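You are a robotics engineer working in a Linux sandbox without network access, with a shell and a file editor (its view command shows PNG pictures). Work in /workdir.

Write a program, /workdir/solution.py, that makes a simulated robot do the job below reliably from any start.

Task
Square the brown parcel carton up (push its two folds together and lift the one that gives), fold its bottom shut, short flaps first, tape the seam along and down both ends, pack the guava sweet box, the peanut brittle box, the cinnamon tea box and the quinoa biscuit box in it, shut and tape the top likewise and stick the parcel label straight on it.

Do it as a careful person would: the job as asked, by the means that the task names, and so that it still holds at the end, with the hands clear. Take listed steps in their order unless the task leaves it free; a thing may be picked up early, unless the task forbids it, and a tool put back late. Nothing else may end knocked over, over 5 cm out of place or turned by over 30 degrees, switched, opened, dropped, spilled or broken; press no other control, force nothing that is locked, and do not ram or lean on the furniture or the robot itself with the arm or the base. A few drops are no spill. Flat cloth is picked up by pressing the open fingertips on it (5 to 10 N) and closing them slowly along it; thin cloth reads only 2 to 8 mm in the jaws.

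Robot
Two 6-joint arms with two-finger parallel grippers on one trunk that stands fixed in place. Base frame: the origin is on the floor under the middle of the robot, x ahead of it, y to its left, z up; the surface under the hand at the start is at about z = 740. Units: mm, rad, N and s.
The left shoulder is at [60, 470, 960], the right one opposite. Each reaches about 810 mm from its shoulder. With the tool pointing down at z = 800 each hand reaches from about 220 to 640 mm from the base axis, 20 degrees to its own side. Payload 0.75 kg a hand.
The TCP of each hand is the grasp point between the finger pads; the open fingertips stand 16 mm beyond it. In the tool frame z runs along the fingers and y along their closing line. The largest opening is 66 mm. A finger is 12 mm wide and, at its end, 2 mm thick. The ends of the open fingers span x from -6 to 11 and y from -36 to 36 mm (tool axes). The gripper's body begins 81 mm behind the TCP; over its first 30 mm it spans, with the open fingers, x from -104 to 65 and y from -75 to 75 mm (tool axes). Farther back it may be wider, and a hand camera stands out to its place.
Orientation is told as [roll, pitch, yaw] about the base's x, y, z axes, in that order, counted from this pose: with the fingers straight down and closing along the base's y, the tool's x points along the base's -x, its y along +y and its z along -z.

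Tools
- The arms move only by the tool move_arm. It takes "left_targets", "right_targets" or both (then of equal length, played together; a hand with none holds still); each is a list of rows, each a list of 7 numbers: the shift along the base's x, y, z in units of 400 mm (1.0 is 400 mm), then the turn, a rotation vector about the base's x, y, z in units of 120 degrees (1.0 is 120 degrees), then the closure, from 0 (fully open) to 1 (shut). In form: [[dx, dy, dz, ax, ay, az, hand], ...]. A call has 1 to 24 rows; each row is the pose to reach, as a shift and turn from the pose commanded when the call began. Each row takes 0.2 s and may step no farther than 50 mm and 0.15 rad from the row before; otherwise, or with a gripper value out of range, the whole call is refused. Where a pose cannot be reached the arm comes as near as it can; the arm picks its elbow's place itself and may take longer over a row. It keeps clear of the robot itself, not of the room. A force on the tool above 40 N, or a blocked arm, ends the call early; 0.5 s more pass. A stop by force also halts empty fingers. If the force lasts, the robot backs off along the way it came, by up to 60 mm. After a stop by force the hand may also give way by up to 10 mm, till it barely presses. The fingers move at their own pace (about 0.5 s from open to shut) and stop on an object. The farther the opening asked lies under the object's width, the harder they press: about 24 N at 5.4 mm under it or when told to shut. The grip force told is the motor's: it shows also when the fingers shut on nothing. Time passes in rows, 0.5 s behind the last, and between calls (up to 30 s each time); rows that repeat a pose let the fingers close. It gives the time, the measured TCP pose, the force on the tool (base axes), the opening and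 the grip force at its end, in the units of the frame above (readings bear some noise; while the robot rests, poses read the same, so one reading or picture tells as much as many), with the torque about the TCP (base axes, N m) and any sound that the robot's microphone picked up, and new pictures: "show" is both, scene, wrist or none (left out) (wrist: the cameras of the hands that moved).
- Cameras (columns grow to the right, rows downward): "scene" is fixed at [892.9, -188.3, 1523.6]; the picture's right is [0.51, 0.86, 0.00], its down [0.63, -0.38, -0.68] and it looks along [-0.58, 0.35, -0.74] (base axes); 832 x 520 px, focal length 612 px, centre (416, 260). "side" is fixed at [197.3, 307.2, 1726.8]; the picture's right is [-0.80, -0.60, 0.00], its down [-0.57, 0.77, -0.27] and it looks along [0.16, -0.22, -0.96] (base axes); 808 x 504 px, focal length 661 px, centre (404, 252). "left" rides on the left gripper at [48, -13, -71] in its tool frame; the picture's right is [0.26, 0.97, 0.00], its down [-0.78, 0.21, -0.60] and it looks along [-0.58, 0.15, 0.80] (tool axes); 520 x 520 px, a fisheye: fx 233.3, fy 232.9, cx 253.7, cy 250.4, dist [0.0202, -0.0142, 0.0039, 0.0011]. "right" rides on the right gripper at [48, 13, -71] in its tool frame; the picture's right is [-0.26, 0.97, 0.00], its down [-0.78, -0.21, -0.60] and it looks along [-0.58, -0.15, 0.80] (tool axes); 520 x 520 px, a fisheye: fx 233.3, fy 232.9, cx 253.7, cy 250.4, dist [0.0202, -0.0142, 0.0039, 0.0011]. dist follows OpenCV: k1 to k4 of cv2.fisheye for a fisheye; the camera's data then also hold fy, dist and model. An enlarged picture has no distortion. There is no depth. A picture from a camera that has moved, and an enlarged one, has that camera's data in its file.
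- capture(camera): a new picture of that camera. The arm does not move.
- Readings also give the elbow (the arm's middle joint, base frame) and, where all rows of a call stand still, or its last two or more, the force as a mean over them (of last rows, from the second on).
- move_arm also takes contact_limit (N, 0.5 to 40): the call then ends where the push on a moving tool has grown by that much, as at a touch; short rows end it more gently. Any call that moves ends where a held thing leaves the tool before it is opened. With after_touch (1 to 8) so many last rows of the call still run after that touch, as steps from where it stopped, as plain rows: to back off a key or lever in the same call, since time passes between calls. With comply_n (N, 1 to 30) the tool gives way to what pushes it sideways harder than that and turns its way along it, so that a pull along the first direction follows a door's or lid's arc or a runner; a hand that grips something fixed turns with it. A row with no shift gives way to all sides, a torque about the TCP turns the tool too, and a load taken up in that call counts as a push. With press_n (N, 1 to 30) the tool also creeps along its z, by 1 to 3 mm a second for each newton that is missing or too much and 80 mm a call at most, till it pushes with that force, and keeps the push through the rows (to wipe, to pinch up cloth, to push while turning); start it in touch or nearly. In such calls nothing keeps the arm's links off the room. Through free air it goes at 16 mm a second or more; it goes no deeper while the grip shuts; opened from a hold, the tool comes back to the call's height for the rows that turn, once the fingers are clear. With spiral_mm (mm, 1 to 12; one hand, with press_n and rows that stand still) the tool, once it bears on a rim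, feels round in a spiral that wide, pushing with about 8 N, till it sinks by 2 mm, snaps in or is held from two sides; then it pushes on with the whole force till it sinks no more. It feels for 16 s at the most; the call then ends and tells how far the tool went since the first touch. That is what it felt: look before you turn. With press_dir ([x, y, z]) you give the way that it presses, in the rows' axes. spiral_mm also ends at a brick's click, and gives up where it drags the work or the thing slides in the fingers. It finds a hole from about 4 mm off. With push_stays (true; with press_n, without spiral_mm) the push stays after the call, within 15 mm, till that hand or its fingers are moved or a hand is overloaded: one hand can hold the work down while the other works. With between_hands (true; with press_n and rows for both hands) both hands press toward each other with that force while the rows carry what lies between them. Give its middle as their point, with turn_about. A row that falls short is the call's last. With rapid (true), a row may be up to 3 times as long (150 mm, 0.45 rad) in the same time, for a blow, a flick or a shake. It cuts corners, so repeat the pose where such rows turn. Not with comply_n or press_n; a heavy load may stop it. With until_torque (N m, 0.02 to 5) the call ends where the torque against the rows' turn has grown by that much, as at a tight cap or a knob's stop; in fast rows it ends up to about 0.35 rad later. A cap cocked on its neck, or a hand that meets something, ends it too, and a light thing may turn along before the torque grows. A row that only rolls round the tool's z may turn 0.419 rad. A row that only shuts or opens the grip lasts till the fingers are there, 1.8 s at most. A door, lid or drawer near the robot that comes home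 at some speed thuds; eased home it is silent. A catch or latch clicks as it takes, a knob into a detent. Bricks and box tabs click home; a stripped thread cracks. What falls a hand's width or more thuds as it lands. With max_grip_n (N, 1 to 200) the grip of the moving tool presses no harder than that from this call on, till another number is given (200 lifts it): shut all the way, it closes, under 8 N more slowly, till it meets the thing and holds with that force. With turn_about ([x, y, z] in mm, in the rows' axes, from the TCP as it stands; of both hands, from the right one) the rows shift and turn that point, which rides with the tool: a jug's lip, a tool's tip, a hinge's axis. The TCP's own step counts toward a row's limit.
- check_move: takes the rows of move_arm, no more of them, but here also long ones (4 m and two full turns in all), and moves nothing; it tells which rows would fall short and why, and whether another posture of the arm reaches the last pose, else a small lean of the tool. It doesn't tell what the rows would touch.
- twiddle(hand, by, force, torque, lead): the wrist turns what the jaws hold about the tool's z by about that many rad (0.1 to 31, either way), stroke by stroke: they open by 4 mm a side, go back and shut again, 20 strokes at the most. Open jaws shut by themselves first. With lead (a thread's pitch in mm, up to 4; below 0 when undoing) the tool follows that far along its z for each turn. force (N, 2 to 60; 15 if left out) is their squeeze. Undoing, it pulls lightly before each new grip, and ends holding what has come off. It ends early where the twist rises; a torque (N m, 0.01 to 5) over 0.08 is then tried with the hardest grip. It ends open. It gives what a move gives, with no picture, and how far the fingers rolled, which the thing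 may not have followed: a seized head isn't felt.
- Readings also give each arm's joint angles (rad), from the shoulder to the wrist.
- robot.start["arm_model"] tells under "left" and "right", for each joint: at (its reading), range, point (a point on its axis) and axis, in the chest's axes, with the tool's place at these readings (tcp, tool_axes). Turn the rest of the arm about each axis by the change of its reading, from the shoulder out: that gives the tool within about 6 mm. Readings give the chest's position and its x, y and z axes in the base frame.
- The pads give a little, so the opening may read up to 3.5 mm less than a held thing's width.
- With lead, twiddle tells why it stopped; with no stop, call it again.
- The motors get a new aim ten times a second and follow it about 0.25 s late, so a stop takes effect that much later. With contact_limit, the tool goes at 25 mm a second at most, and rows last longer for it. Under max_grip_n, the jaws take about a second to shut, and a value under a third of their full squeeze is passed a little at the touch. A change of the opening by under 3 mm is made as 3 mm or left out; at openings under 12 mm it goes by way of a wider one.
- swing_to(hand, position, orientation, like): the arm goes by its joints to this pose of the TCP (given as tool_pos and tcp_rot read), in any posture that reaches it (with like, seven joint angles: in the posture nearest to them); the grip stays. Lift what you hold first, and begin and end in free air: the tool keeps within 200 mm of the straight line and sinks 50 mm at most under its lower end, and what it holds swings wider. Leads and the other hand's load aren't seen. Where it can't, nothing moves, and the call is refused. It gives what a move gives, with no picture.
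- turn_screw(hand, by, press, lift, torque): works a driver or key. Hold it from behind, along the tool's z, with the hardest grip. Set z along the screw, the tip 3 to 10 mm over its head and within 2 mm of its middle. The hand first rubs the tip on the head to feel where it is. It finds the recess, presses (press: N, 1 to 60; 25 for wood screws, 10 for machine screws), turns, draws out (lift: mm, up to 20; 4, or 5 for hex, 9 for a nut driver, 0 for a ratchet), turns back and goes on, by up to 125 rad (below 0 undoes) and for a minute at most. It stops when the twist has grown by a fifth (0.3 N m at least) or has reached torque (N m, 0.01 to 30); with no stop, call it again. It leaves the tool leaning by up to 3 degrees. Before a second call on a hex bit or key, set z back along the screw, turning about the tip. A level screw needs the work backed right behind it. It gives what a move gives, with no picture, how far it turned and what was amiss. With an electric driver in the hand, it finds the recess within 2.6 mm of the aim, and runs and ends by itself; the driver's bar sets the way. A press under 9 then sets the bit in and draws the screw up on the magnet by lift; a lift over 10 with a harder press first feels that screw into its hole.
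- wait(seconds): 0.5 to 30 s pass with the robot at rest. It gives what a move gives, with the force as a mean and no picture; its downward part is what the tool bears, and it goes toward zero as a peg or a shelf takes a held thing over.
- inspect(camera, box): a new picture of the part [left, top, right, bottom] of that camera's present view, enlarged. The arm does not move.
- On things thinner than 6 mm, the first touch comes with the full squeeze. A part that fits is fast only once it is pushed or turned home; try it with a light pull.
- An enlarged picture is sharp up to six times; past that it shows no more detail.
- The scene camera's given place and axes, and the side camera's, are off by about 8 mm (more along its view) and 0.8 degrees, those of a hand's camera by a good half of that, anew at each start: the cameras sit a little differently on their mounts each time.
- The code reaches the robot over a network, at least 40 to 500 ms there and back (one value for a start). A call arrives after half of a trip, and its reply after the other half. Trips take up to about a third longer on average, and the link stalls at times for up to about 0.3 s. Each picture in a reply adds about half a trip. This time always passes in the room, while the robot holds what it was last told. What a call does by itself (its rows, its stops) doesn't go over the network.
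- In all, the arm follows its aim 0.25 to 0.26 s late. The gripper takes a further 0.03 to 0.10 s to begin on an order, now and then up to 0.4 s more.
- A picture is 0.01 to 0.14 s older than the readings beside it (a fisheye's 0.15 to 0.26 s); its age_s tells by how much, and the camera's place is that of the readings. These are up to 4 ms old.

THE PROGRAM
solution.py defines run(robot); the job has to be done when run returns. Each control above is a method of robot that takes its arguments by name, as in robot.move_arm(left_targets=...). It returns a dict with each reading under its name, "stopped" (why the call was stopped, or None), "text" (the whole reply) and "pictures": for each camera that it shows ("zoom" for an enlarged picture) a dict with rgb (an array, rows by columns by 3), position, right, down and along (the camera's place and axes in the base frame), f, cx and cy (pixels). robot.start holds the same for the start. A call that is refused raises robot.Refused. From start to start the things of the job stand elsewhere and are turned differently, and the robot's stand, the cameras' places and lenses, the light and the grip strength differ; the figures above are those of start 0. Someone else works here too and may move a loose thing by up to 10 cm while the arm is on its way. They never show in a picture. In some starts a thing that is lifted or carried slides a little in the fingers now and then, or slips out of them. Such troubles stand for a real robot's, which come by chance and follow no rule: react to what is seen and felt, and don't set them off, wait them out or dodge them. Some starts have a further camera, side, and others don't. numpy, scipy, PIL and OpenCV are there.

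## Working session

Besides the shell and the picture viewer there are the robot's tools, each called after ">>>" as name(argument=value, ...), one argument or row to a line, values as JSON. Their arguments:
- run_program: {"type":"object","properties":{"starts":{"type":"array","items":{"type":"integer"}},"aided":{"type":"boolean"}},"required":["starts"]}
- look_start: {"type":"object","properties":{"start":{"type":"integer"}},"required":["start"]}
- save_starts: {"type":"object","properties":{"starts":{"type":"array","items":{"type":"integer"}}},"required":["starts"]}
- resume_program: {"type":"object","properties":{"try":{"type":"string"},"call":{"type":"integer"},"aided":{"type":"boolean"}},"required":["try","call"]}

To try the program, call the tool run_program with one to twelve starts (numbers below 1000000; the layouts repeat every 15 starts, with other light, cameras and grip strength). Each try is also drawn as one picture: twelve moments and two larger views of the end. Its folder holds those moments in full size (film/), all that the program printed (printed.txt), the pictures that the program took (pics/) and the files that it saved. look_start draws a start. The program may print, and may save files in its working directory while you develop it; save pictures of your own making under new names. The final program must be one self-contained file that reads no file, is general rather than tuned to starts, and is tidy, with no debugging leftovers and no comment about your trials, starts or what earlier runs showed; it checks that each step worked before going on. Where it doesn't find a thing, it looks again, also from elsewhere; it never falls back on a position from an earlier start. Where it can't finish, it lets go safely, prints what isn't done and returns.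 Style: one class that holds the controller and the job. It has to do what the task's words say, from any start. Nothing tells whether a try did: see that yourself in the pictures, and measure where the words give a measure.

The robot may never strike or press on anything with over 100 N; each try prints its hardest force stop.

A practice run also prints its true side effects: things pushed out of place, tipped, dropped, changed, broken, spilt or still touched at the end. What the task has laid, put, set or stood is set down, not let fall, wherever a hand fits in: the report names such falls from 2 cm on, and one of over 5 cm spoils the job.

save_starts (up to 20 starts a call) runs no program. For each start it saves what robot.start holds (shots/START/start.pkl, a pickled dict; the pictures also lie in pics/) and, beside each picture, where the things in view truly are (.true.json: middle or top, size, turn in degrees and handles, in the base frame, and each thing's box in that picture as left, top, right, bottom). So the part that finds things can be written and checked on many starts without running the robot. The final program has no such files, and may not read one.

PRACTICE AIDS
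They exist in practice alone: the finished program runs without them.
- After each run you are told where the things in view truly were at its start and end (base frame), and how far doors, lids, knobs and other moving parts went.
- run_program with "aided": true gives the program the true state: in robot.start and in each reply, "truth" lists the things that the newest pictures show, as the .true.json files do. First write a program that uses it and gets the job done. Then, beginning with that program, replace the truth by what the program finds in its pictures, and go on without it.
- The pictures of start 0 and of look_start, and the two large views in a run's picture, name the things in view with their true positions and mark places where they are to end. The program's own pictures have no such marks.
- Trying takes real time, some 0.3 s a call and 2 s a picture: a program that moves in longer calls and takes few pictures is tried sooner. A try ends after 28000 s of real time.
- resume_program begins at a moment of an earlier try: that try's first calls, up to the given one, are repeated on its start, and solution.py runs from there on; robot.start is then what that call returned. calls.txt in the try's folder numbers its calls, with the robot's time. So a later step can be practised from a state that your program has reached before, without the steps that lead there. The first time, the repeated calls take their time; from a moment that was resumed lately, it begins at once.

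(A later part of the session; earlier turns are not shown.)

>>> resume_program(
  try="029_start11",
  call=195,
  aided=true,
)

```text
start 11: the program ran to its end; ended at 335 s after 19 calls; force stops 0; side effects: parcel back bottom is still touched; parcel front bottom is still touched; parcel gun is still touched; picture: runs/033_start11/film.png
truly, at the start (base frame, mm): brown parcel carton middle [372.0, 294.0, 742.0], turned -88.0 degrees; guava sweet box middle [328.0, -54.0, 768.0], turned -89.0 degrees; brown parcel carton inside top [328.0, 292.0, 818.0], turned -88.0 degrees; peanut brittle box middle [331.0, -166.0, 766.0], turned -89.0 degrees; cinnamon tea box middle [414.0, -52.0, 769.0], turned -89.0 degrees; quinoa biscuit box middle [417.0, -164.0, 767.0], turned -89.0 degrees; parcel label middle [533.0, -31.0, 815.0], turned -110.0 degrees; brown parcel carton left top flap middle [456.0, 332.0, 748.0], turned to 0.0 degrees (shut 90.0, open 0.0); brown parcel carton left wall middle [371.0, 329.0, 748.0], turned to 2.0 degrees (shut 90.0, open 0.0); brown parcel carton front top flap middle [461.0, 297.0, 742.0], turned to 0.0 degrees (shut 90.0, open 0.0); goods board middle [373.0, -109.0, 744.0], turned -89.0 degrees; brown parcel carton left bottom flap middle [286.0, 326.0, 748.0], turned to 0.0 degrees (shut 90.0, open 0.0); brown parcel carton back bottom flap middle [289.0, 141.0, 751.0], turned to 0.0 degrees (shut 90.0, open 0.0); brown parcel carton front bottom flap middle [283.0, 291.0, 742.0], turned to 0.0 degrees (shut 90.0, open 0.0); brown parcel carton back wall middle [378.0, 144.0, 751.0], turned to 178.0 degrees (shut 90.0, open 0.0); brown parcel carton back top flap middle [466.0, 147.0, 751.0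], turned to 0.0 degrees (shut 90.0, open 0.0)
truly, at the end (base frame, mm): brown parcel carton middle [358.0, 200.0, 866.0], turned -88.0 degrees; guava sweet box middle [328.0, -54.0, 768.0], turned -89.0 degrees; brown parcel carton inside top [434.0, 203.0, 911.0], turned -88.0 degrees; peanut brittle box middle [331.0, -166.0, 766.0], turned -89.0 degrees; cinnamon tea box middle [414.0, -52.0, 769.0], turned -89.0 degrees; quinoa biscuit box middle [417.0, -164.0, 767.0], turned -89.0 degrees; parcel label middle [533.0, -31.0, 815.0], turned -110.0 degrees; brown parcel carton right bottom flap middle [438.0, 130.0, 913.0], turned to 90.0 degrees (shut 90.0, open 0.0); brown parcel carton right wall middle [439.0, 91.0, 866.0], turned to 89.7 degrees (shut 90.0, open 0.0); red tape gun middle [422.0, 494.0, 938.0], turned -88.0 degrees; brown parcel carton back bottom flap middle [473.0, 204.0, 917.0], turned to 90.3 degrees (shut 90.0, open 0.0); brown parcel carton front bottom flap middle [396.0, 202.0, 917.0], turned to 90.3 degrees (shut 90.0, open 0.0); brown parcel carton back wall middle [511.0, 206.0, 866.0], turned to 90.3 degrees (shut 90.0, open 0.0); brown parcel carton right top flap middle [439.0, 91.0, 782.0], turned to -0.0 degrees (shut 90.0, open 0.0); brown parcel carton left bottom flap middle [432.0, 277.0, 913.0], turned to 90.0 degrees (shut 90.0, open 0.0); brown parcel carton back top flap middle [511.0, 206.0, 778.0], turned to 1.3 degrees (shut 90.0, open 0.0)
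truly, parts that move: brown parcel carton left top flap turns from 90 (shut) to 0 (open) degrees: 0 at the start, 0 to 0 on the way, 0 at the end; brown parcel carton left wall turns from 90 (shut) to 0 (open) degrees: 2 at the start, 2 to 2 on the way, 2 at the end; brown parcel carton front top flap turns from 90 (shut) to 0 (open) degrees: 0 at the start, 0 to 0.6 on the way, 0.6 at the end; brown parcel carton left bottom flap turns from 90 (shut) to 0 (open) degrees: 0 at the start, 0 to 90 on the way, 90 at the end; brown parcel carton back bottom flap turns from 90 (shut) to 0 (open) degrees: 0 at the start, 0 to 90.3 on the way, 90.3 at the end; brown parcel carton front bottom flap turns from 90 (shut) to 0 (open) degrees: 0 at the start, 0 to 90.3 on the way, 90.3 at the end; brown parcel carton back wall turns from 90 (shut) to 0 (open) degrees: 178 at the start, 90.3 to 178 on the way, 90.3 at the end; brown parcel carton back top flap turns from 90 (shut) to 0 (open) degrees: 0 at the start, 0 to 1.3 on the way, 1.3 at the end
   frame [434.5 203.3 866.3] a 92.4 h [  -0.    -0.1 -100. ] wall 89.7 n 9 res 2.0
a42 198 rigid [41.9 -0.1 12.7] [-2.1  1.9  1.7] 21.8
  sound 199 heard: rip
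a60 199 rigid [58.3 -1.4 12.5] [ 3.9 -5.3  5.3] 21.8
  sound 200 heard: rip
a80 200 rigid [77.7 -1.1 12.7] [ 2.7 -4.6  6.7] 21.8
  sound 201 heard: rip
a95 201 rigid [93.6 -1.3 12.6] [ 3.5 -4.4  4.9] 21.8
a105 202 rigid [102.4  -1.4  12.7] [ 4.4 -3.9  5.7] 21.8
a113 203 rigid [116.1  -3.4   6.1] [ 4.3 -3.4  0.8] 21.8
g20 204 rigid [120.3  -5.7   2.5] [ 6.3 -1.7 -0.1] 21.8
g45 205 rigid [121.4  -7.5  -0.2] [ 0.9  0.6 -2. ] 21.8
g70 206 rigid [120.6  -7.3  -4.8] [ 0.7  0.7 -1.8] 21.8
g90 207 rigid [120.   -6.2  -7.3] [-3.1  0.8 -2.4] 21.8
CK g90 call 207
z10 208 rigid [121.1  -3.5 -15.5] [ 0.9  2.  -1.7] 21.8
z20 209 rigid [122.2  -3.9 -25.4] [ 0.8  2.8 -2.6] 21.8
z30 210 rigid [122.3  -3.6 -36.2] [-0.4  3.7 -1.5] 21.8
CK z30 call 210
z40 211 rigid [122.6  -3.5 -45.7] [ 0.6  4.  -0.9] 21.8
CK z40 call 211
z50 212 rigid [122.5  -3.  -55.7] [ 0.3  5.  -1.7] 21.8
CK wall call 212
  sound 213 heard: snap
off: wall 90/90 bottom L90,R90,F90,B90 top L0,R-0,F1,B1 c [358.0, 200.0, 866.0] -88.0 90 in [434.0, 203.0, 911.0] -88.0
```

View /workdir/runs/033_start11/off_scene.png

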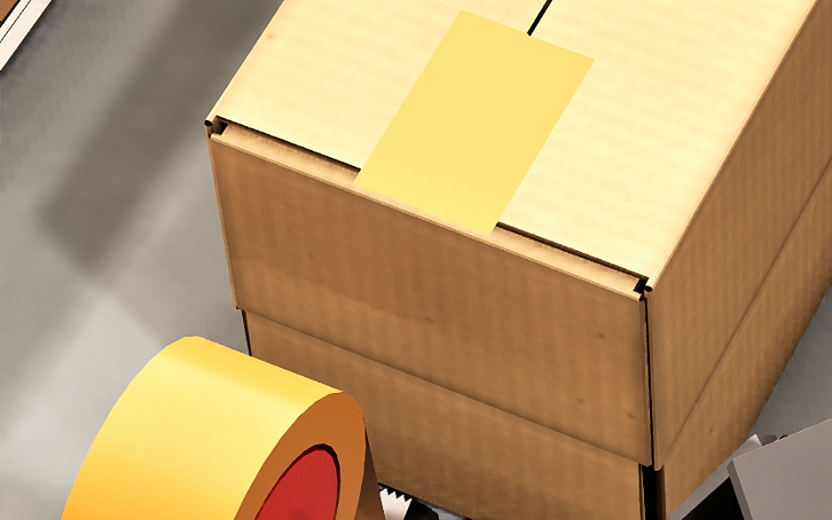

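```bash
cd /workdir; ls; wc -l src/*.py dv.py
```

```text
__pycache__
ba.py
build.py
cal.pkl
dev.py
dv.py
fitK.py
fitk.py
fitk2.py
fitm.py
getcal.py
job.py
kin.py
lay.py
mont.py
pics
rect.py
runs
shots
solution.py
src
start0
t1.py
topmap.py
v
  195 src/00_head.py
  285 src/10_control.py
   25 src/20_survey.py
  157 dv.py
  662 total
```

```bash
cd /workdir; cat src/00_head.py src/10_control.py
```

```text
"""Square, tape, pack, close and label a parcel carton with two arms.

Lengths are mm, forces N and angles rad unless a name or a docstring says degrees.
A pose is a pair (position, rotation matrix) in the base frame.
"""
from collections import namedtuple

import cv2
import numpy as np
from scipy import ndimage
from scipy.optimize import least_squares
from scipy.spatial.transform import Rotation

HANDS = ("left", "right")
X, Y, Z = np.eye(3)
DOWN = np.diag([-1.0, 1.0, -1.0])
TABLE = 740.0

# Arm: link lengths, joint ranges and the stiffness of the joint servos (N mm / rad).
UPPER_ARM = np.array([59.55, 0.0, 300.0])
FOREARM, HAND_LENGTH, FINGERTIP = 300.0, 199.8, 16.0
JOINT_RANGE = np.array([[-3.05, 3.05], [-1.81, 1.22], [0.04, 3.10],
                        [-3.05, 3.05], [-1.83, 2.19], [-3.05, 3.05]])
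STIFFNESS = np.array([86.0, 330.0, 220.0, 48.0, 105.0, 30.0]) * 1e3
OPEN, SHUT = 0.0, 1.0
TIP = np.array([3.0, 0.0, FINGERTIP])
# Balls that enclose a finger (beside its pad) and the rest of the hand: x, y, z in the tool frame, radius.
FINGER_BALLS = np.array([[3, 1, 12, 4], [2, 7, -8, 10], [1, 14, -33, 16], [0, 18, -56, 22]], float)
HAND_BALLS = np.array([[0, y, -86, 18] for y in (-54, -27, 0, 27, 54)]
                      + [[0, 0, -115, 38], [0, 0, -155, 34], [0, 0, -200, 34], [50, 0, -75, 18],
                         [-45, 0, -125, 20], [-82, 0, -125, 32]], float)

Step = namedtuple("Step", "p R grip push joints", defaults=(None,) * 5)
Step.__doc__ = """A waypoint of one hand. None keeps the last value; push is the force that the hand is
to exert there; with joints (True or a posture) the way there is straight in joint space."""

Box = namedtuple("Box", "centre axes half")


class Trouble(Exception):
    """A step of the job has not worked and cannot be repeated."""


def vec(*values):
    return np.array(values, float)


def unit(v):
    v = np.asarray(v, float)
    return v / np.linalg.norm(v, axis=-1, keepdims=True)


def turn(axis, degrees):
    return Rotation.from_rotvec(unit(axis) * np.radians(degrees)).as_matrix()


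def rotvec(R):
    return Rotation.from_matrix(R).as_rotvec()


def from_rotvec(v):
    return Rotation.from_rotvec(v).as_matrix()


def heading(degrees):
    return vec(np.cos(np.radians(degrees)), np.sin(np.radians(degrees)), 0.0)


def bearing(v):
    return float(np.degrees(np.arctan2(v[1], v[0])))


def wrap(degrees, period=360.0):
    return (degrees + period / 2) % period - period / 2


def leaning(toward, degrees):
    """The direction that leans from straight down toward a level direction."""
    return unit(toward) * np.sin(np.radians(degrees)) - Z * np.cos(np.radians(degrees))


def tool_axes(z, x=None, y=None):
    """The tool orientation with the fingers along z and its x or y as near as can be to the one given."""
    z = unit(z)
    if x is not None:
        x = unit(x - z * (z @ x))
        return np.stack([x, np.cross(z, x), z], 1)
    y = unit(y - z * (z @ y))
    return np.stack([np.cross(y, z), y, z], 1)


def about(axis, angle):
    c, s = np.cos(angle), np.sin(angle)
    R = np.eye(3)
    i, j = (axis + 1) % 3, (axis + 2) % 3
    R[i, i], R[i, j], R[j, i], R[j, j] = c, -s, s, c
    return R


def side_of(hand):
    return -1.0 if hand == "left" else 1.0


def shoulder(hand):
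    return vec(60.0, -470.0 * side_of(hand), 960.0)


def arm_chain(hand, q):
    """Points on and directions of the six joint axes, and the tool's pose."""
    s = side_of(hand)
    waist = about(2, s * q[0])
    elbow = shoulder(hand) + waist @ about(1, q[1]) @ UPPER_ARM
    fore = waist @ about(1, q[1] + q[2] - np.pi / 2)
    wrist = elbow + FOREARM * fore[:, 0]
    rolled = fore @ about(0, s * q[3])
    last = rolled @ about(1, q[4]) @ about(0, s * q[5])
    points = np.array([shoulder(hand), shoulder(hand), elbow, wrist, wrist, wrist])
    axes = np.array([s * Z, waist[:, 1], waist[:, 1], s * fore[:, 0], rolled[:, 1], s * last[:, 0]])
    return points, axes, wrist + HAND_LENGTH * last[:, 0], last @ about(1, np.pi / 2)


def forward(hand, q):
    return arm_chain(hand, q)[2:]


def jacobian(hand, q):
    points, axes, p, _ = arm_chain(hand, q)
    return np.vstack([np.cross(axes, p - points).T, axes.T])


def inverse(hand, p, R, near=None):
    """Elbow-up joint angles for a pose (nearest to a posture, else with the least forearm roll)."""
    s = side_of(hand)
    w = p - HAND_LENGTH * R[:, 2] - shoulder(hand)
    upper, reach = np.linalg.norm(UPPER_ARM), np.linalg.norm(w)
    if not 60 < reach < upper + FOREARM - 0.2:
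        return None
    offset = np.arctan2(UPPER_ARM[0], UPPER_ARM[2])
    waist = np.arctan2(w[1], w[0])
    lift = (np.arctan2(np.hypot(w[0], w[1]), w[2]) - offset
            - np.arccos((upper ** 2 + reach ** 2 - FOREARM ** 2) / (2 * upper * reach)))
    bend = np.pi + offset - np.arccos((upper ** 2 + FOREARM ** 2 - reach ** 2) / (2 * upper * FOREARM))
    M = (about(2, waist) @ about(1, lift + bend - np.pi / 2)).T @ R @ about(1, -np.pi / 2)
    postures = []
    for f in (1, -1):
        q = vec(s * waist, lift, bend, s * np.arctan2(f * M[1, 0], -f * M[2, 0]),
                f * np.arccos(np.clip(M[0, 0], -1, 1)), s * np.arctan2(f * M[0, 1], f * M[0, 2]))
        if near is not None:
            q[[3, 5]] += 2 * np.pi * np.round((near - q)[[3, 5]] / (2 * np.pi))
        postures.append(q)
    return min(postures, key=lambda q: abs(q[3]) if near is None else np.abs(q - near).sum())


def within_range(q, margin=0.0):
    return q is not None and bool(np.all(q > JOINT_RANGE[:, 0] + margin) and np.all(q < JOINT_RANGE[:, 1] - margin))


def reaching(point, R, spot=TIP, **more):
    """The waypoint that brings a spot of the tool frame, the fingertips unless told, to a point."""
    return Step(point - R @ spot, R, **more)


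def level_box(centre, yaw, size):
    return Box(np.asarray(centre, float), turn(Z, yaw), np.asarray(size, float) / 2)


def box_distance(box, points):
    d = np.abs((points - box.centre) @ box.axes) - box.half
    return np.linalg.norm(np.maximum(d, 0), axis=-1) + np.minimum(d.max(-1), 0)


def project(view, points):
    """Pixel coordinates (pixel middles at whole numbers) of points in a view."""
    d = (np.asarray(points, float) - view["p"]) @ view["R"]
    if view["dist"] is None:
        scale = 1 / np.maximum(d[..., 2], 1e-6)
    else:
        r = np.hypot(d[..., 0], d[..., 1]) + 1e-9
        angle = np.arctan2(r, d[..., 2])
        scale = angle * np.polyval([*view["dist"][::-1], 1.0], np.minimum(angle, 1.7) ** 2) / r
    return view["centre"] + view["focal"] * d[..., :2] * scale[..., None]


def camera_rays(view, pixels):
    """Unit rays through pixels, in the camera's own axes."""
    m = (np.asarray(pixels, float) - view["centre"]) / view["focal"]
    if view["dist"] is None:
        return unit(np.concatenate([m, np.ones_like(m[..., :1])], -1))
    r = np.linalg.norm(m, axis=-1, keepdims=True) + 1e-9
    angle = r
    for _ in range(8):
        angle = r / np.polyval([*view["dist"][::-1], 1.0], angle ** 2)
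    return np.concatenate([np.sin(angle) * m / r, np.cos(angle)], -1)


class ParcelPacker:
    def __init__(self, robot):
        self.robot = robot
        self.reading = robot.start
        self.zero = {h: np.zeros(6) for h in HANDS}
        self.mount = {h: np.zeros(6) for h in HANDS}
        self.grip = {h: OPEN for h in HANDS}
        self.push = {h: np.zeros(3) for h in HANDS}
        self.slack = {h: np.zeros(6) for h in HANDS}
        self.trim = {h: np.zeros(6) for h in HANDS}
        self.aim = {h: self.joints(h) for h in HANDS}
        self.command = {h: self.read_pose(h) for h in HANDS}
        self.synced = {h: False for h in HANDS}
        self.load = {h: np.zeros((0, 4)) for h in HANDS}
        self.things = {"table": level_box((800, 0, TABLE - 200), 0, (1200, 3000, 400)),
                       "stand": level_box((-30, 0, 733), 0, (420, 1200, 200)),
                       "background": level_box((925, 250, 900), 0, (600, 500, 450))}

    # ------------------------------------------------------------------ readings

    def call(self, name, **arguments):
        reply = getattr(self.robot, name)(**arguments)
        if "left_tool_pos" in reply:
            self.reading = reply
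        return reply

    def read_pose(self, hand):
        angles = self.reading[hand + "_tcp_rot"]
        return vec(*self.reading[hand + "_tool_pos"]), Rotation.from_euler("xyz", angles).as_matrix() @ DOWN

    def read_joints(self, hand):
        q = vec(*self.reading[hand + "_joint angles"])[[0, 1, 3, 4, 5, 6]]
        for _ in range(2):
            p, R = forward(hand, q)
            told_p, told_R = self.read_pose(hand)
            J = jacobian(hand, q) * vec(1, 1, 1, 200, 200, 200)[:, None]
            gap = np.r_[told_p - p, 200 * rotvec(told_R @ R.T)]
            q = q + np.linalg.solve(J.T @ J + 400 * np.eye(6), J.T @ gap)
        return q

    def joints(self, hand):
        return self.read_joints(hand) + self.zero[hand]

    def pose(self, hand):
        """Where the tool truly is."""
        return forward(hand, self.joints(hand))

    def aimed(self, hand):
        """Where the tool was last sent."""
        return forward(hand, self.aim[hand])

    def force(self, hand):
        return vec(*self.reading[hand + "_wrist_force"])

    def width(self, hand):
        return self.reading[hand + "_grip_width"]

    # ------------------------------------------------------------------ motion

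    def motor_aim(self, hand, q, slack, push):
        """The motor angles that bring the joints to q against sag, friction and a force on the tool."""
        points = arm_chain(hand, q)[0]
        reach = np.hypot(*(points[3] - points[0])[:2])
        friction = vec(0.002, 0.003 + 2.5e-5 * reach, 0.008, 0.003, 0.005, 0.003)
        sag = vec(0.0, friction[1], 0.009, 0.0, 0.0, 0.0)
        give = jacobian(hand, q)[:3].T @ push / STIFFNESS
        return q - self.zero[hand] - sag + friction * slack + give + self.trim[hand]

    def trace(self, hand, q, step, fractions):
        """The postures at some fractions of the way from q to a waypoint; None if one is out of reach."""
        p0, R0 = forward(hand, q)
        p1 = p0 if step.p is None else step.p
        R1 = R0 if step.R is None else step.R
        if step.joints is not None:
            goal = inverse(hand, p1, R1) if step.joints is True else step.joints
            return [q + (goal - q) * f for f in fractions] if within_range(goal) else None
        spin, way = rotvec(R1 @ R0.T), []
        for f in fractions:
            q = inverse(hand, p0 + (p1 - p0) * f, from_rotvec(spin * f) @ R0, q)
            if not within_range(q):
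                return None
            way.append(q)
        return way

    def plan(self, paths, pace, spin):
        """Cuts the waypoints of one or both hands into rows of (posture, grip, push)."""
        rows = {h: [(self.aim[h], self.grip[h], self.push[h])] for h in paths}
        for i in range(max(map(len, paths.values()))):
            steps = {h: path[i] if i < len(path) else Step() for h, path in paths.items()}
            count = 1
            for h, step in steps.items():
                q, _, push = rows[h][-1]
                way = self.trace(h, q, step, np.linspace(0, 1, 9))
                if way is None:
                    raise Trouble(f"the {h} hand cannot reach {np.round(step.p if step.p is not None else 0)}")
                for a, b in zip(way, way[1:]):
                    (pa, Ra), (pb, Rb) = forward(h, a), forward(h, b)
                    count = max(count, 8 * np.linalg.norm(pb - pa) / pace, 8 * np.abs(b - a).max() / 0.25,
                                8 * np.linalg.norm(rotvec(Rb @ Ra.T)) / spin)
                if step.push is not None:
                    count = max(count, np.linalg.norm(step.push - push) / 4)
            fractions = np.linspace(0, 1, int(np.ceil(count - 1e-3)) + 1)[1:]
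            for h, step in steps.items():
                q, grip, push = rows[h][-1]
                way = self.trace(h, q, step, fractions)
                if way is None:
                    raise Trouble(f"the {h} hand cannot follow its way")
                end = push if step.push is None else step.push
                rows[h] += [(q, grip if step.grip is None else step.grip, push + (end - push) * f)
                            for q, f in zip(way, fractions)]
        return {h: r[1:] for h, r in rows.items()}

    def move(self, left=None, right=None, pace=30.0, spin=0.11, dwell=0, **options):
        """Moves along waypoints at pace mm and spin rad a row. Tells whether the end was reached."""
        paths = {h: [p] if isinstance(p, Step) else list(p) for h, p in zip(HANDS, (left, right)) if p is not None}
        rows = self.plan(paths, pace, spin)
        rows = {h: r + r[-1:] * dwell for h, r in rows.items()}
        total = len(next(iter(rows.values())))
        size = int(np.ceil(total / np.ceil(total / 22)))
        return all(self.play({h: r[i:i + size] for h, r in rows.items()}, options) for i in range(0, total, size))

    def play(self, rows, options):
        targets, ends = {}, {}
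        for h, path in rows.items():
            (p0, R0), q0, slack = self.command[h], self.aim[h], self.slack[h]
            last_p, last_R = p0, R0
            targets[h + "_targets"] = []
            for q, grip, push in path:
                slack, q0 = np.clip(slack + (q - q0) / 0.003, -1, 1), q
                p, R = forward(h, self.motor_aim(h, q, slack, push))
                shift, spin = p - last_p, rotvec(R @ last_R.T)
                last_p = last_p + shift * min(1.0, 49 / (np.linalg.norm(shift) + 1e-9))
                last_R = from_rotvec(spin * min(1.0, 0.147 / (np.linalg.norm(spin) + 1e-9))) @ last_R
                targets[h + "_targets"].append(
                    [*map(float, (last_p - p0) / 400), *map(float, rotvec(last_R @ R0.T) / np.radians(120)), float(grip)])
            ends[h] = (last_p, last_R), slack
        reply = self.call("move_arm", **targets, **options)
        reached = not reply["stopped"] and "out of reach" not in reply["text"]
        for h, path in rows.items():
            self.aim[h], self.grip[h], self.push[h] = path[-1]
            self.command[h], self.slack[h] = ends[h]
            if not reached:
                self.aim[h], self.push[h] = self.joints(h), np.zeros(3)
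                self.command[h], self.synced[h] = self.read_pose(h), False
        return reached

    def sync(self, hand):
        """In free air: makes the robot's commanded pose known exactly."""
        if self.synced[hand]:
            return
        q = self.motor_aim(hand, self.aim[hand], self.slack[hand], np.zeros(3))
        p, R = forward(hand, q)
        try:
            self.call("swing_to", hand=hand, position=p.tolist(), like=np.insert(q, 2, 0.0).tolist(),
                      orientation=Rotation.from_matrix(R @ DOWN).as_euler("xyz").tolist())
        except self.robot.Refused:
            return
        self.command[hand], self.synced[hand] = (p, R), True

    # ------------------------------------------------------------------ clearance

    def balls(self, hand, q, grip, fingers=True):
        """Balls (x, y, z, radius) that enclose an arm and what it holds."""
        points, _, p, R = arm_chain(hand, q)
        finger = FINGER_BALLS[0 if fingers else 2:] + vec(0, 33 * (1 - grip), 0, 0)
        tool = np.vstack([finger, finger * vec(1, -1, 1, 1), HAND_BALLS, self.load[hand]])
        links = [[*(a + (b - a) * f), 34] for a, b in (points[1:3], points[2:4]) for f in (0.4, 0.6, 0.8, 1.0)]
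        return np.vstack([np.c_[p + tool[:, :3] @ R.T, tool[:, 3]], links])

    def clearance(self, hand, q, grip=None, skip=(), fingers=True):
        """How near an arm in a posture comes to the other arm or a known thing, and to which."""
        mine = self.balls(hand, q, self.grip[hand] if grip is None else grip, fingers)
        gaps = {name: (box_distance(box, mine[:, :3]) - mine[:, 3]).min()
                for name, box in self.things.items() if name not in skip}
        other = HANDS[hand == "left"]
        if other not in skip:
            its = self.balls(other, self.aim[other], self.grip[other])
            gaps[other] = (np.linalg.norm(mine[:, None, :3] - its[:, :3], axis=2) - mine[:, 3:] - its[:, 3]).min()
        return min((gap, name) for name, gap in gaps.items())

    def route(self, hand, step, skip=()):
        """Waypoints of a short way through free air to a pose."""
        start = self.aim[hand]
        goal = inverse(hand, step.p, step.R)
        if not within_range(goal):
            raise Trouble(f"the {hand} hand cannot reach {np.round(step.p)}")
        grip = min(self.grip[hand], self.grip[hand] if step.grip is None else step.grip)

        def raised(q):
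            p, R = forward(hand, q)
            inward = unit((shoulder(hand) - p) * vec(1, 1, 0))
            found = (inverse(hand, p + up * Z + back * inward, R, q)
                     for up, back in ((50, 0), (110, 0), (180, 0), (260, 0), (110, 70), (200, 120)))
            return [q] + [v for v in found if within_range(v)]

        known = {}

        def room(a, b):
            key = a.tobytes() + b.tobytes()
            if key not in known:
                count = 2 + int(np.abs(b - a).max() / 0.06)
                known[key] = min(self.clearance(hand, a + (b - a) * f, grip, skip)[0] for f in np.linspace(0, 1, count))
            return known[key]

        wanted = min(25.0, room(start, start) - 1, room(goal, goal) - 1)
        home = inverse(hand, vec(300, -400 * side_of(hand), 1150), DOWN)
        ways = [[start, a, *via, b, goal] for a in raised(start) for b in raised(goal) for via in ([], [home])]
        ways.sort(key=lambda way: sum(np.abs(b - a)[:5].max() for a, b in zip(way, way[1:])))
        for way in ways:
            if all(room(a, b) >= (wanted if i in (0, len(way) - 2) or a is start or b is goal else 20)
                   for i, (a, b) in enumerate(zip(way, way[1:]))):
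                return [Step(grip=step.grip, joints=b) for a, b in zip(way, way[1:]) if b is not a]
        raise Trouble(f"the {hand} hand finds no free way to {np.round(step.p)}")

    def travel(self, hand, step, skip=(), **options):
        """Goes through free air to a pose."""
        self.sync(hand)
        return self.move(**{hand: self.route(hand, step, skip)}, **options)

    # ------------------------------------------------------------------ cameras

    def look(self, hand):
        """A picture of a hand's camera, placed where that camera truly is."""
        picture = self.call("capture", camera=hand)["pictures"][hand]
        p, R = self.read_pose(hand)
        u, _, vt = np.linalg.svd(np.stack([picture[k] for k in ("right", "down", "along")], 1))
        view = dict(hand=hand, rgb=picture["rgb"], q=self.read_joints(hand),
                    on_tool=(R.T @ (picture["position"] - p), R.T @ u @ vt),
                    focal=vec(picture["f"], picture["fy"]), centre=vec(picture["cx"], picture["cy"]) - 0.5,
                    dist=list(picture["dist"]))
        return self.place(view)

    def place(self, view):
        p, R = forward(view["hand"], view["q"] + self.zero[view["hand"]])
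        mount = self.mount[view["hand"]]
        view["tool"] = p, R
        view["p"] = p + R @ (view["on_tool"][0] + mount[:3])
        view["R"] = R @ from_rotvec(mount[3:]) @ view["on_tool"][1]
        return view

    def calibrate(self, views):
        """Fits the joints' zero points and the cameras' mounts to the features that the views share."""
        sift, found = cv2.SIFT_create(1800, contrastThreshold=0.02), []
        for view in views:
            grey = cv2.resize(cv2.cvtColor(view["rgb"], cv2.COLOR_RGB2GRAY), None, fx=2, fy=2,
                              interpolation=cv2.INTER_CUBIC)
            keys, marks = sift.detectAndCompute(grey, None)
            pixels = (np.array([k.pt for k in keys]) - 0.75) / 2
            found.append((pixels, camera_rays(view, pixels), np.sqrt(marks / marks.sum(1, keepdims=True))))
        first, second, rays_a, rays_b = [], [], [], []
        for i, (pixels, rays, marks) in enumerate(found):
            for j, (pixels_j, rays_j, marks_j) in enumerate(found[:i]):
                if np.linalg.norm(views[i]["p"] - views[j]["p"]) < 25:
                    continue
                likeness = marks @ marks_j.T
                best = likeness.argmax(1)
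                gaps = np.sqrt(np.maximum(2 - 2 * np.partition(likeness, -2, axis=1)[:, -2:], 1e-6))
                good = np.flatnonzero((gaps[:, 1] < 0.75 * gaps[:, 0])
                                      & (likeness.argmax(0)[best] == np.arange(len(best)))
                                      & (np.linalg.norm(pixels - pixels_j[best], axis=1) > 4))
                first += [i] * len(good)
                second += [j] * len(good)
                rays_a.append(rays[good])
                rays_b.append(rays_j[best[good]])
        rays_a, rays_b, first, second = np.vstack(rays_a), np.vstack(rays_b), np.array(first), np.array(second)
        spread = np.tile(np.r_[np.radians([0.4, 0.4, 0.4, 2, 2, 2]), 3, 3, 3, np.radians([0.4, 0.4, 0.4])], 2)

        def misfit(x):
            for h, part in zip(HANDS, (x * spread).reshape(2, 12)):
                self.zero[h], self.mount[h] = part[:6], part[6:]
            places, axes = (np.array([self.place(v)[k] for v in views]) for k in "pR")
            a = np.einsum("nij,nj->ni", axes[first], rays_a)
            b = np.einsum("nij,nj->ni", axes[second], rays_b)
            base = unit(places[second] - places[first])
            na, nb = np.cross(base, a), np.cross(base, b)
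            return (na * b).sum(1) / np.sqrt((na ** 2).sum(1) + (nb ** 2).sum(1) + 1e-4)

        x = np.zeros(24)
        for scale in (0.06, 0.04, 0.03, 0.02, 0.015, 0.01, 0.007, 0.005, 0.003, 0.002, 0.002, 0.002, 0.002):
            r = misfit(x)
            J = np.stack([(misfit(x + 1e-3 * e) - r) / 1e-3 for e in np.eye(24)], 1)
            weight = 0.3 / (1 + (r / scale) ** 2) ** 2 / scale ** 2
            x = x - np.linalg.solve(J.T @ (J * weight[:, None]) + np.eye(24), J.T @ (weight * r) + x)
        return int((np.abs(misfit(x)) < 0.003).sum())
```

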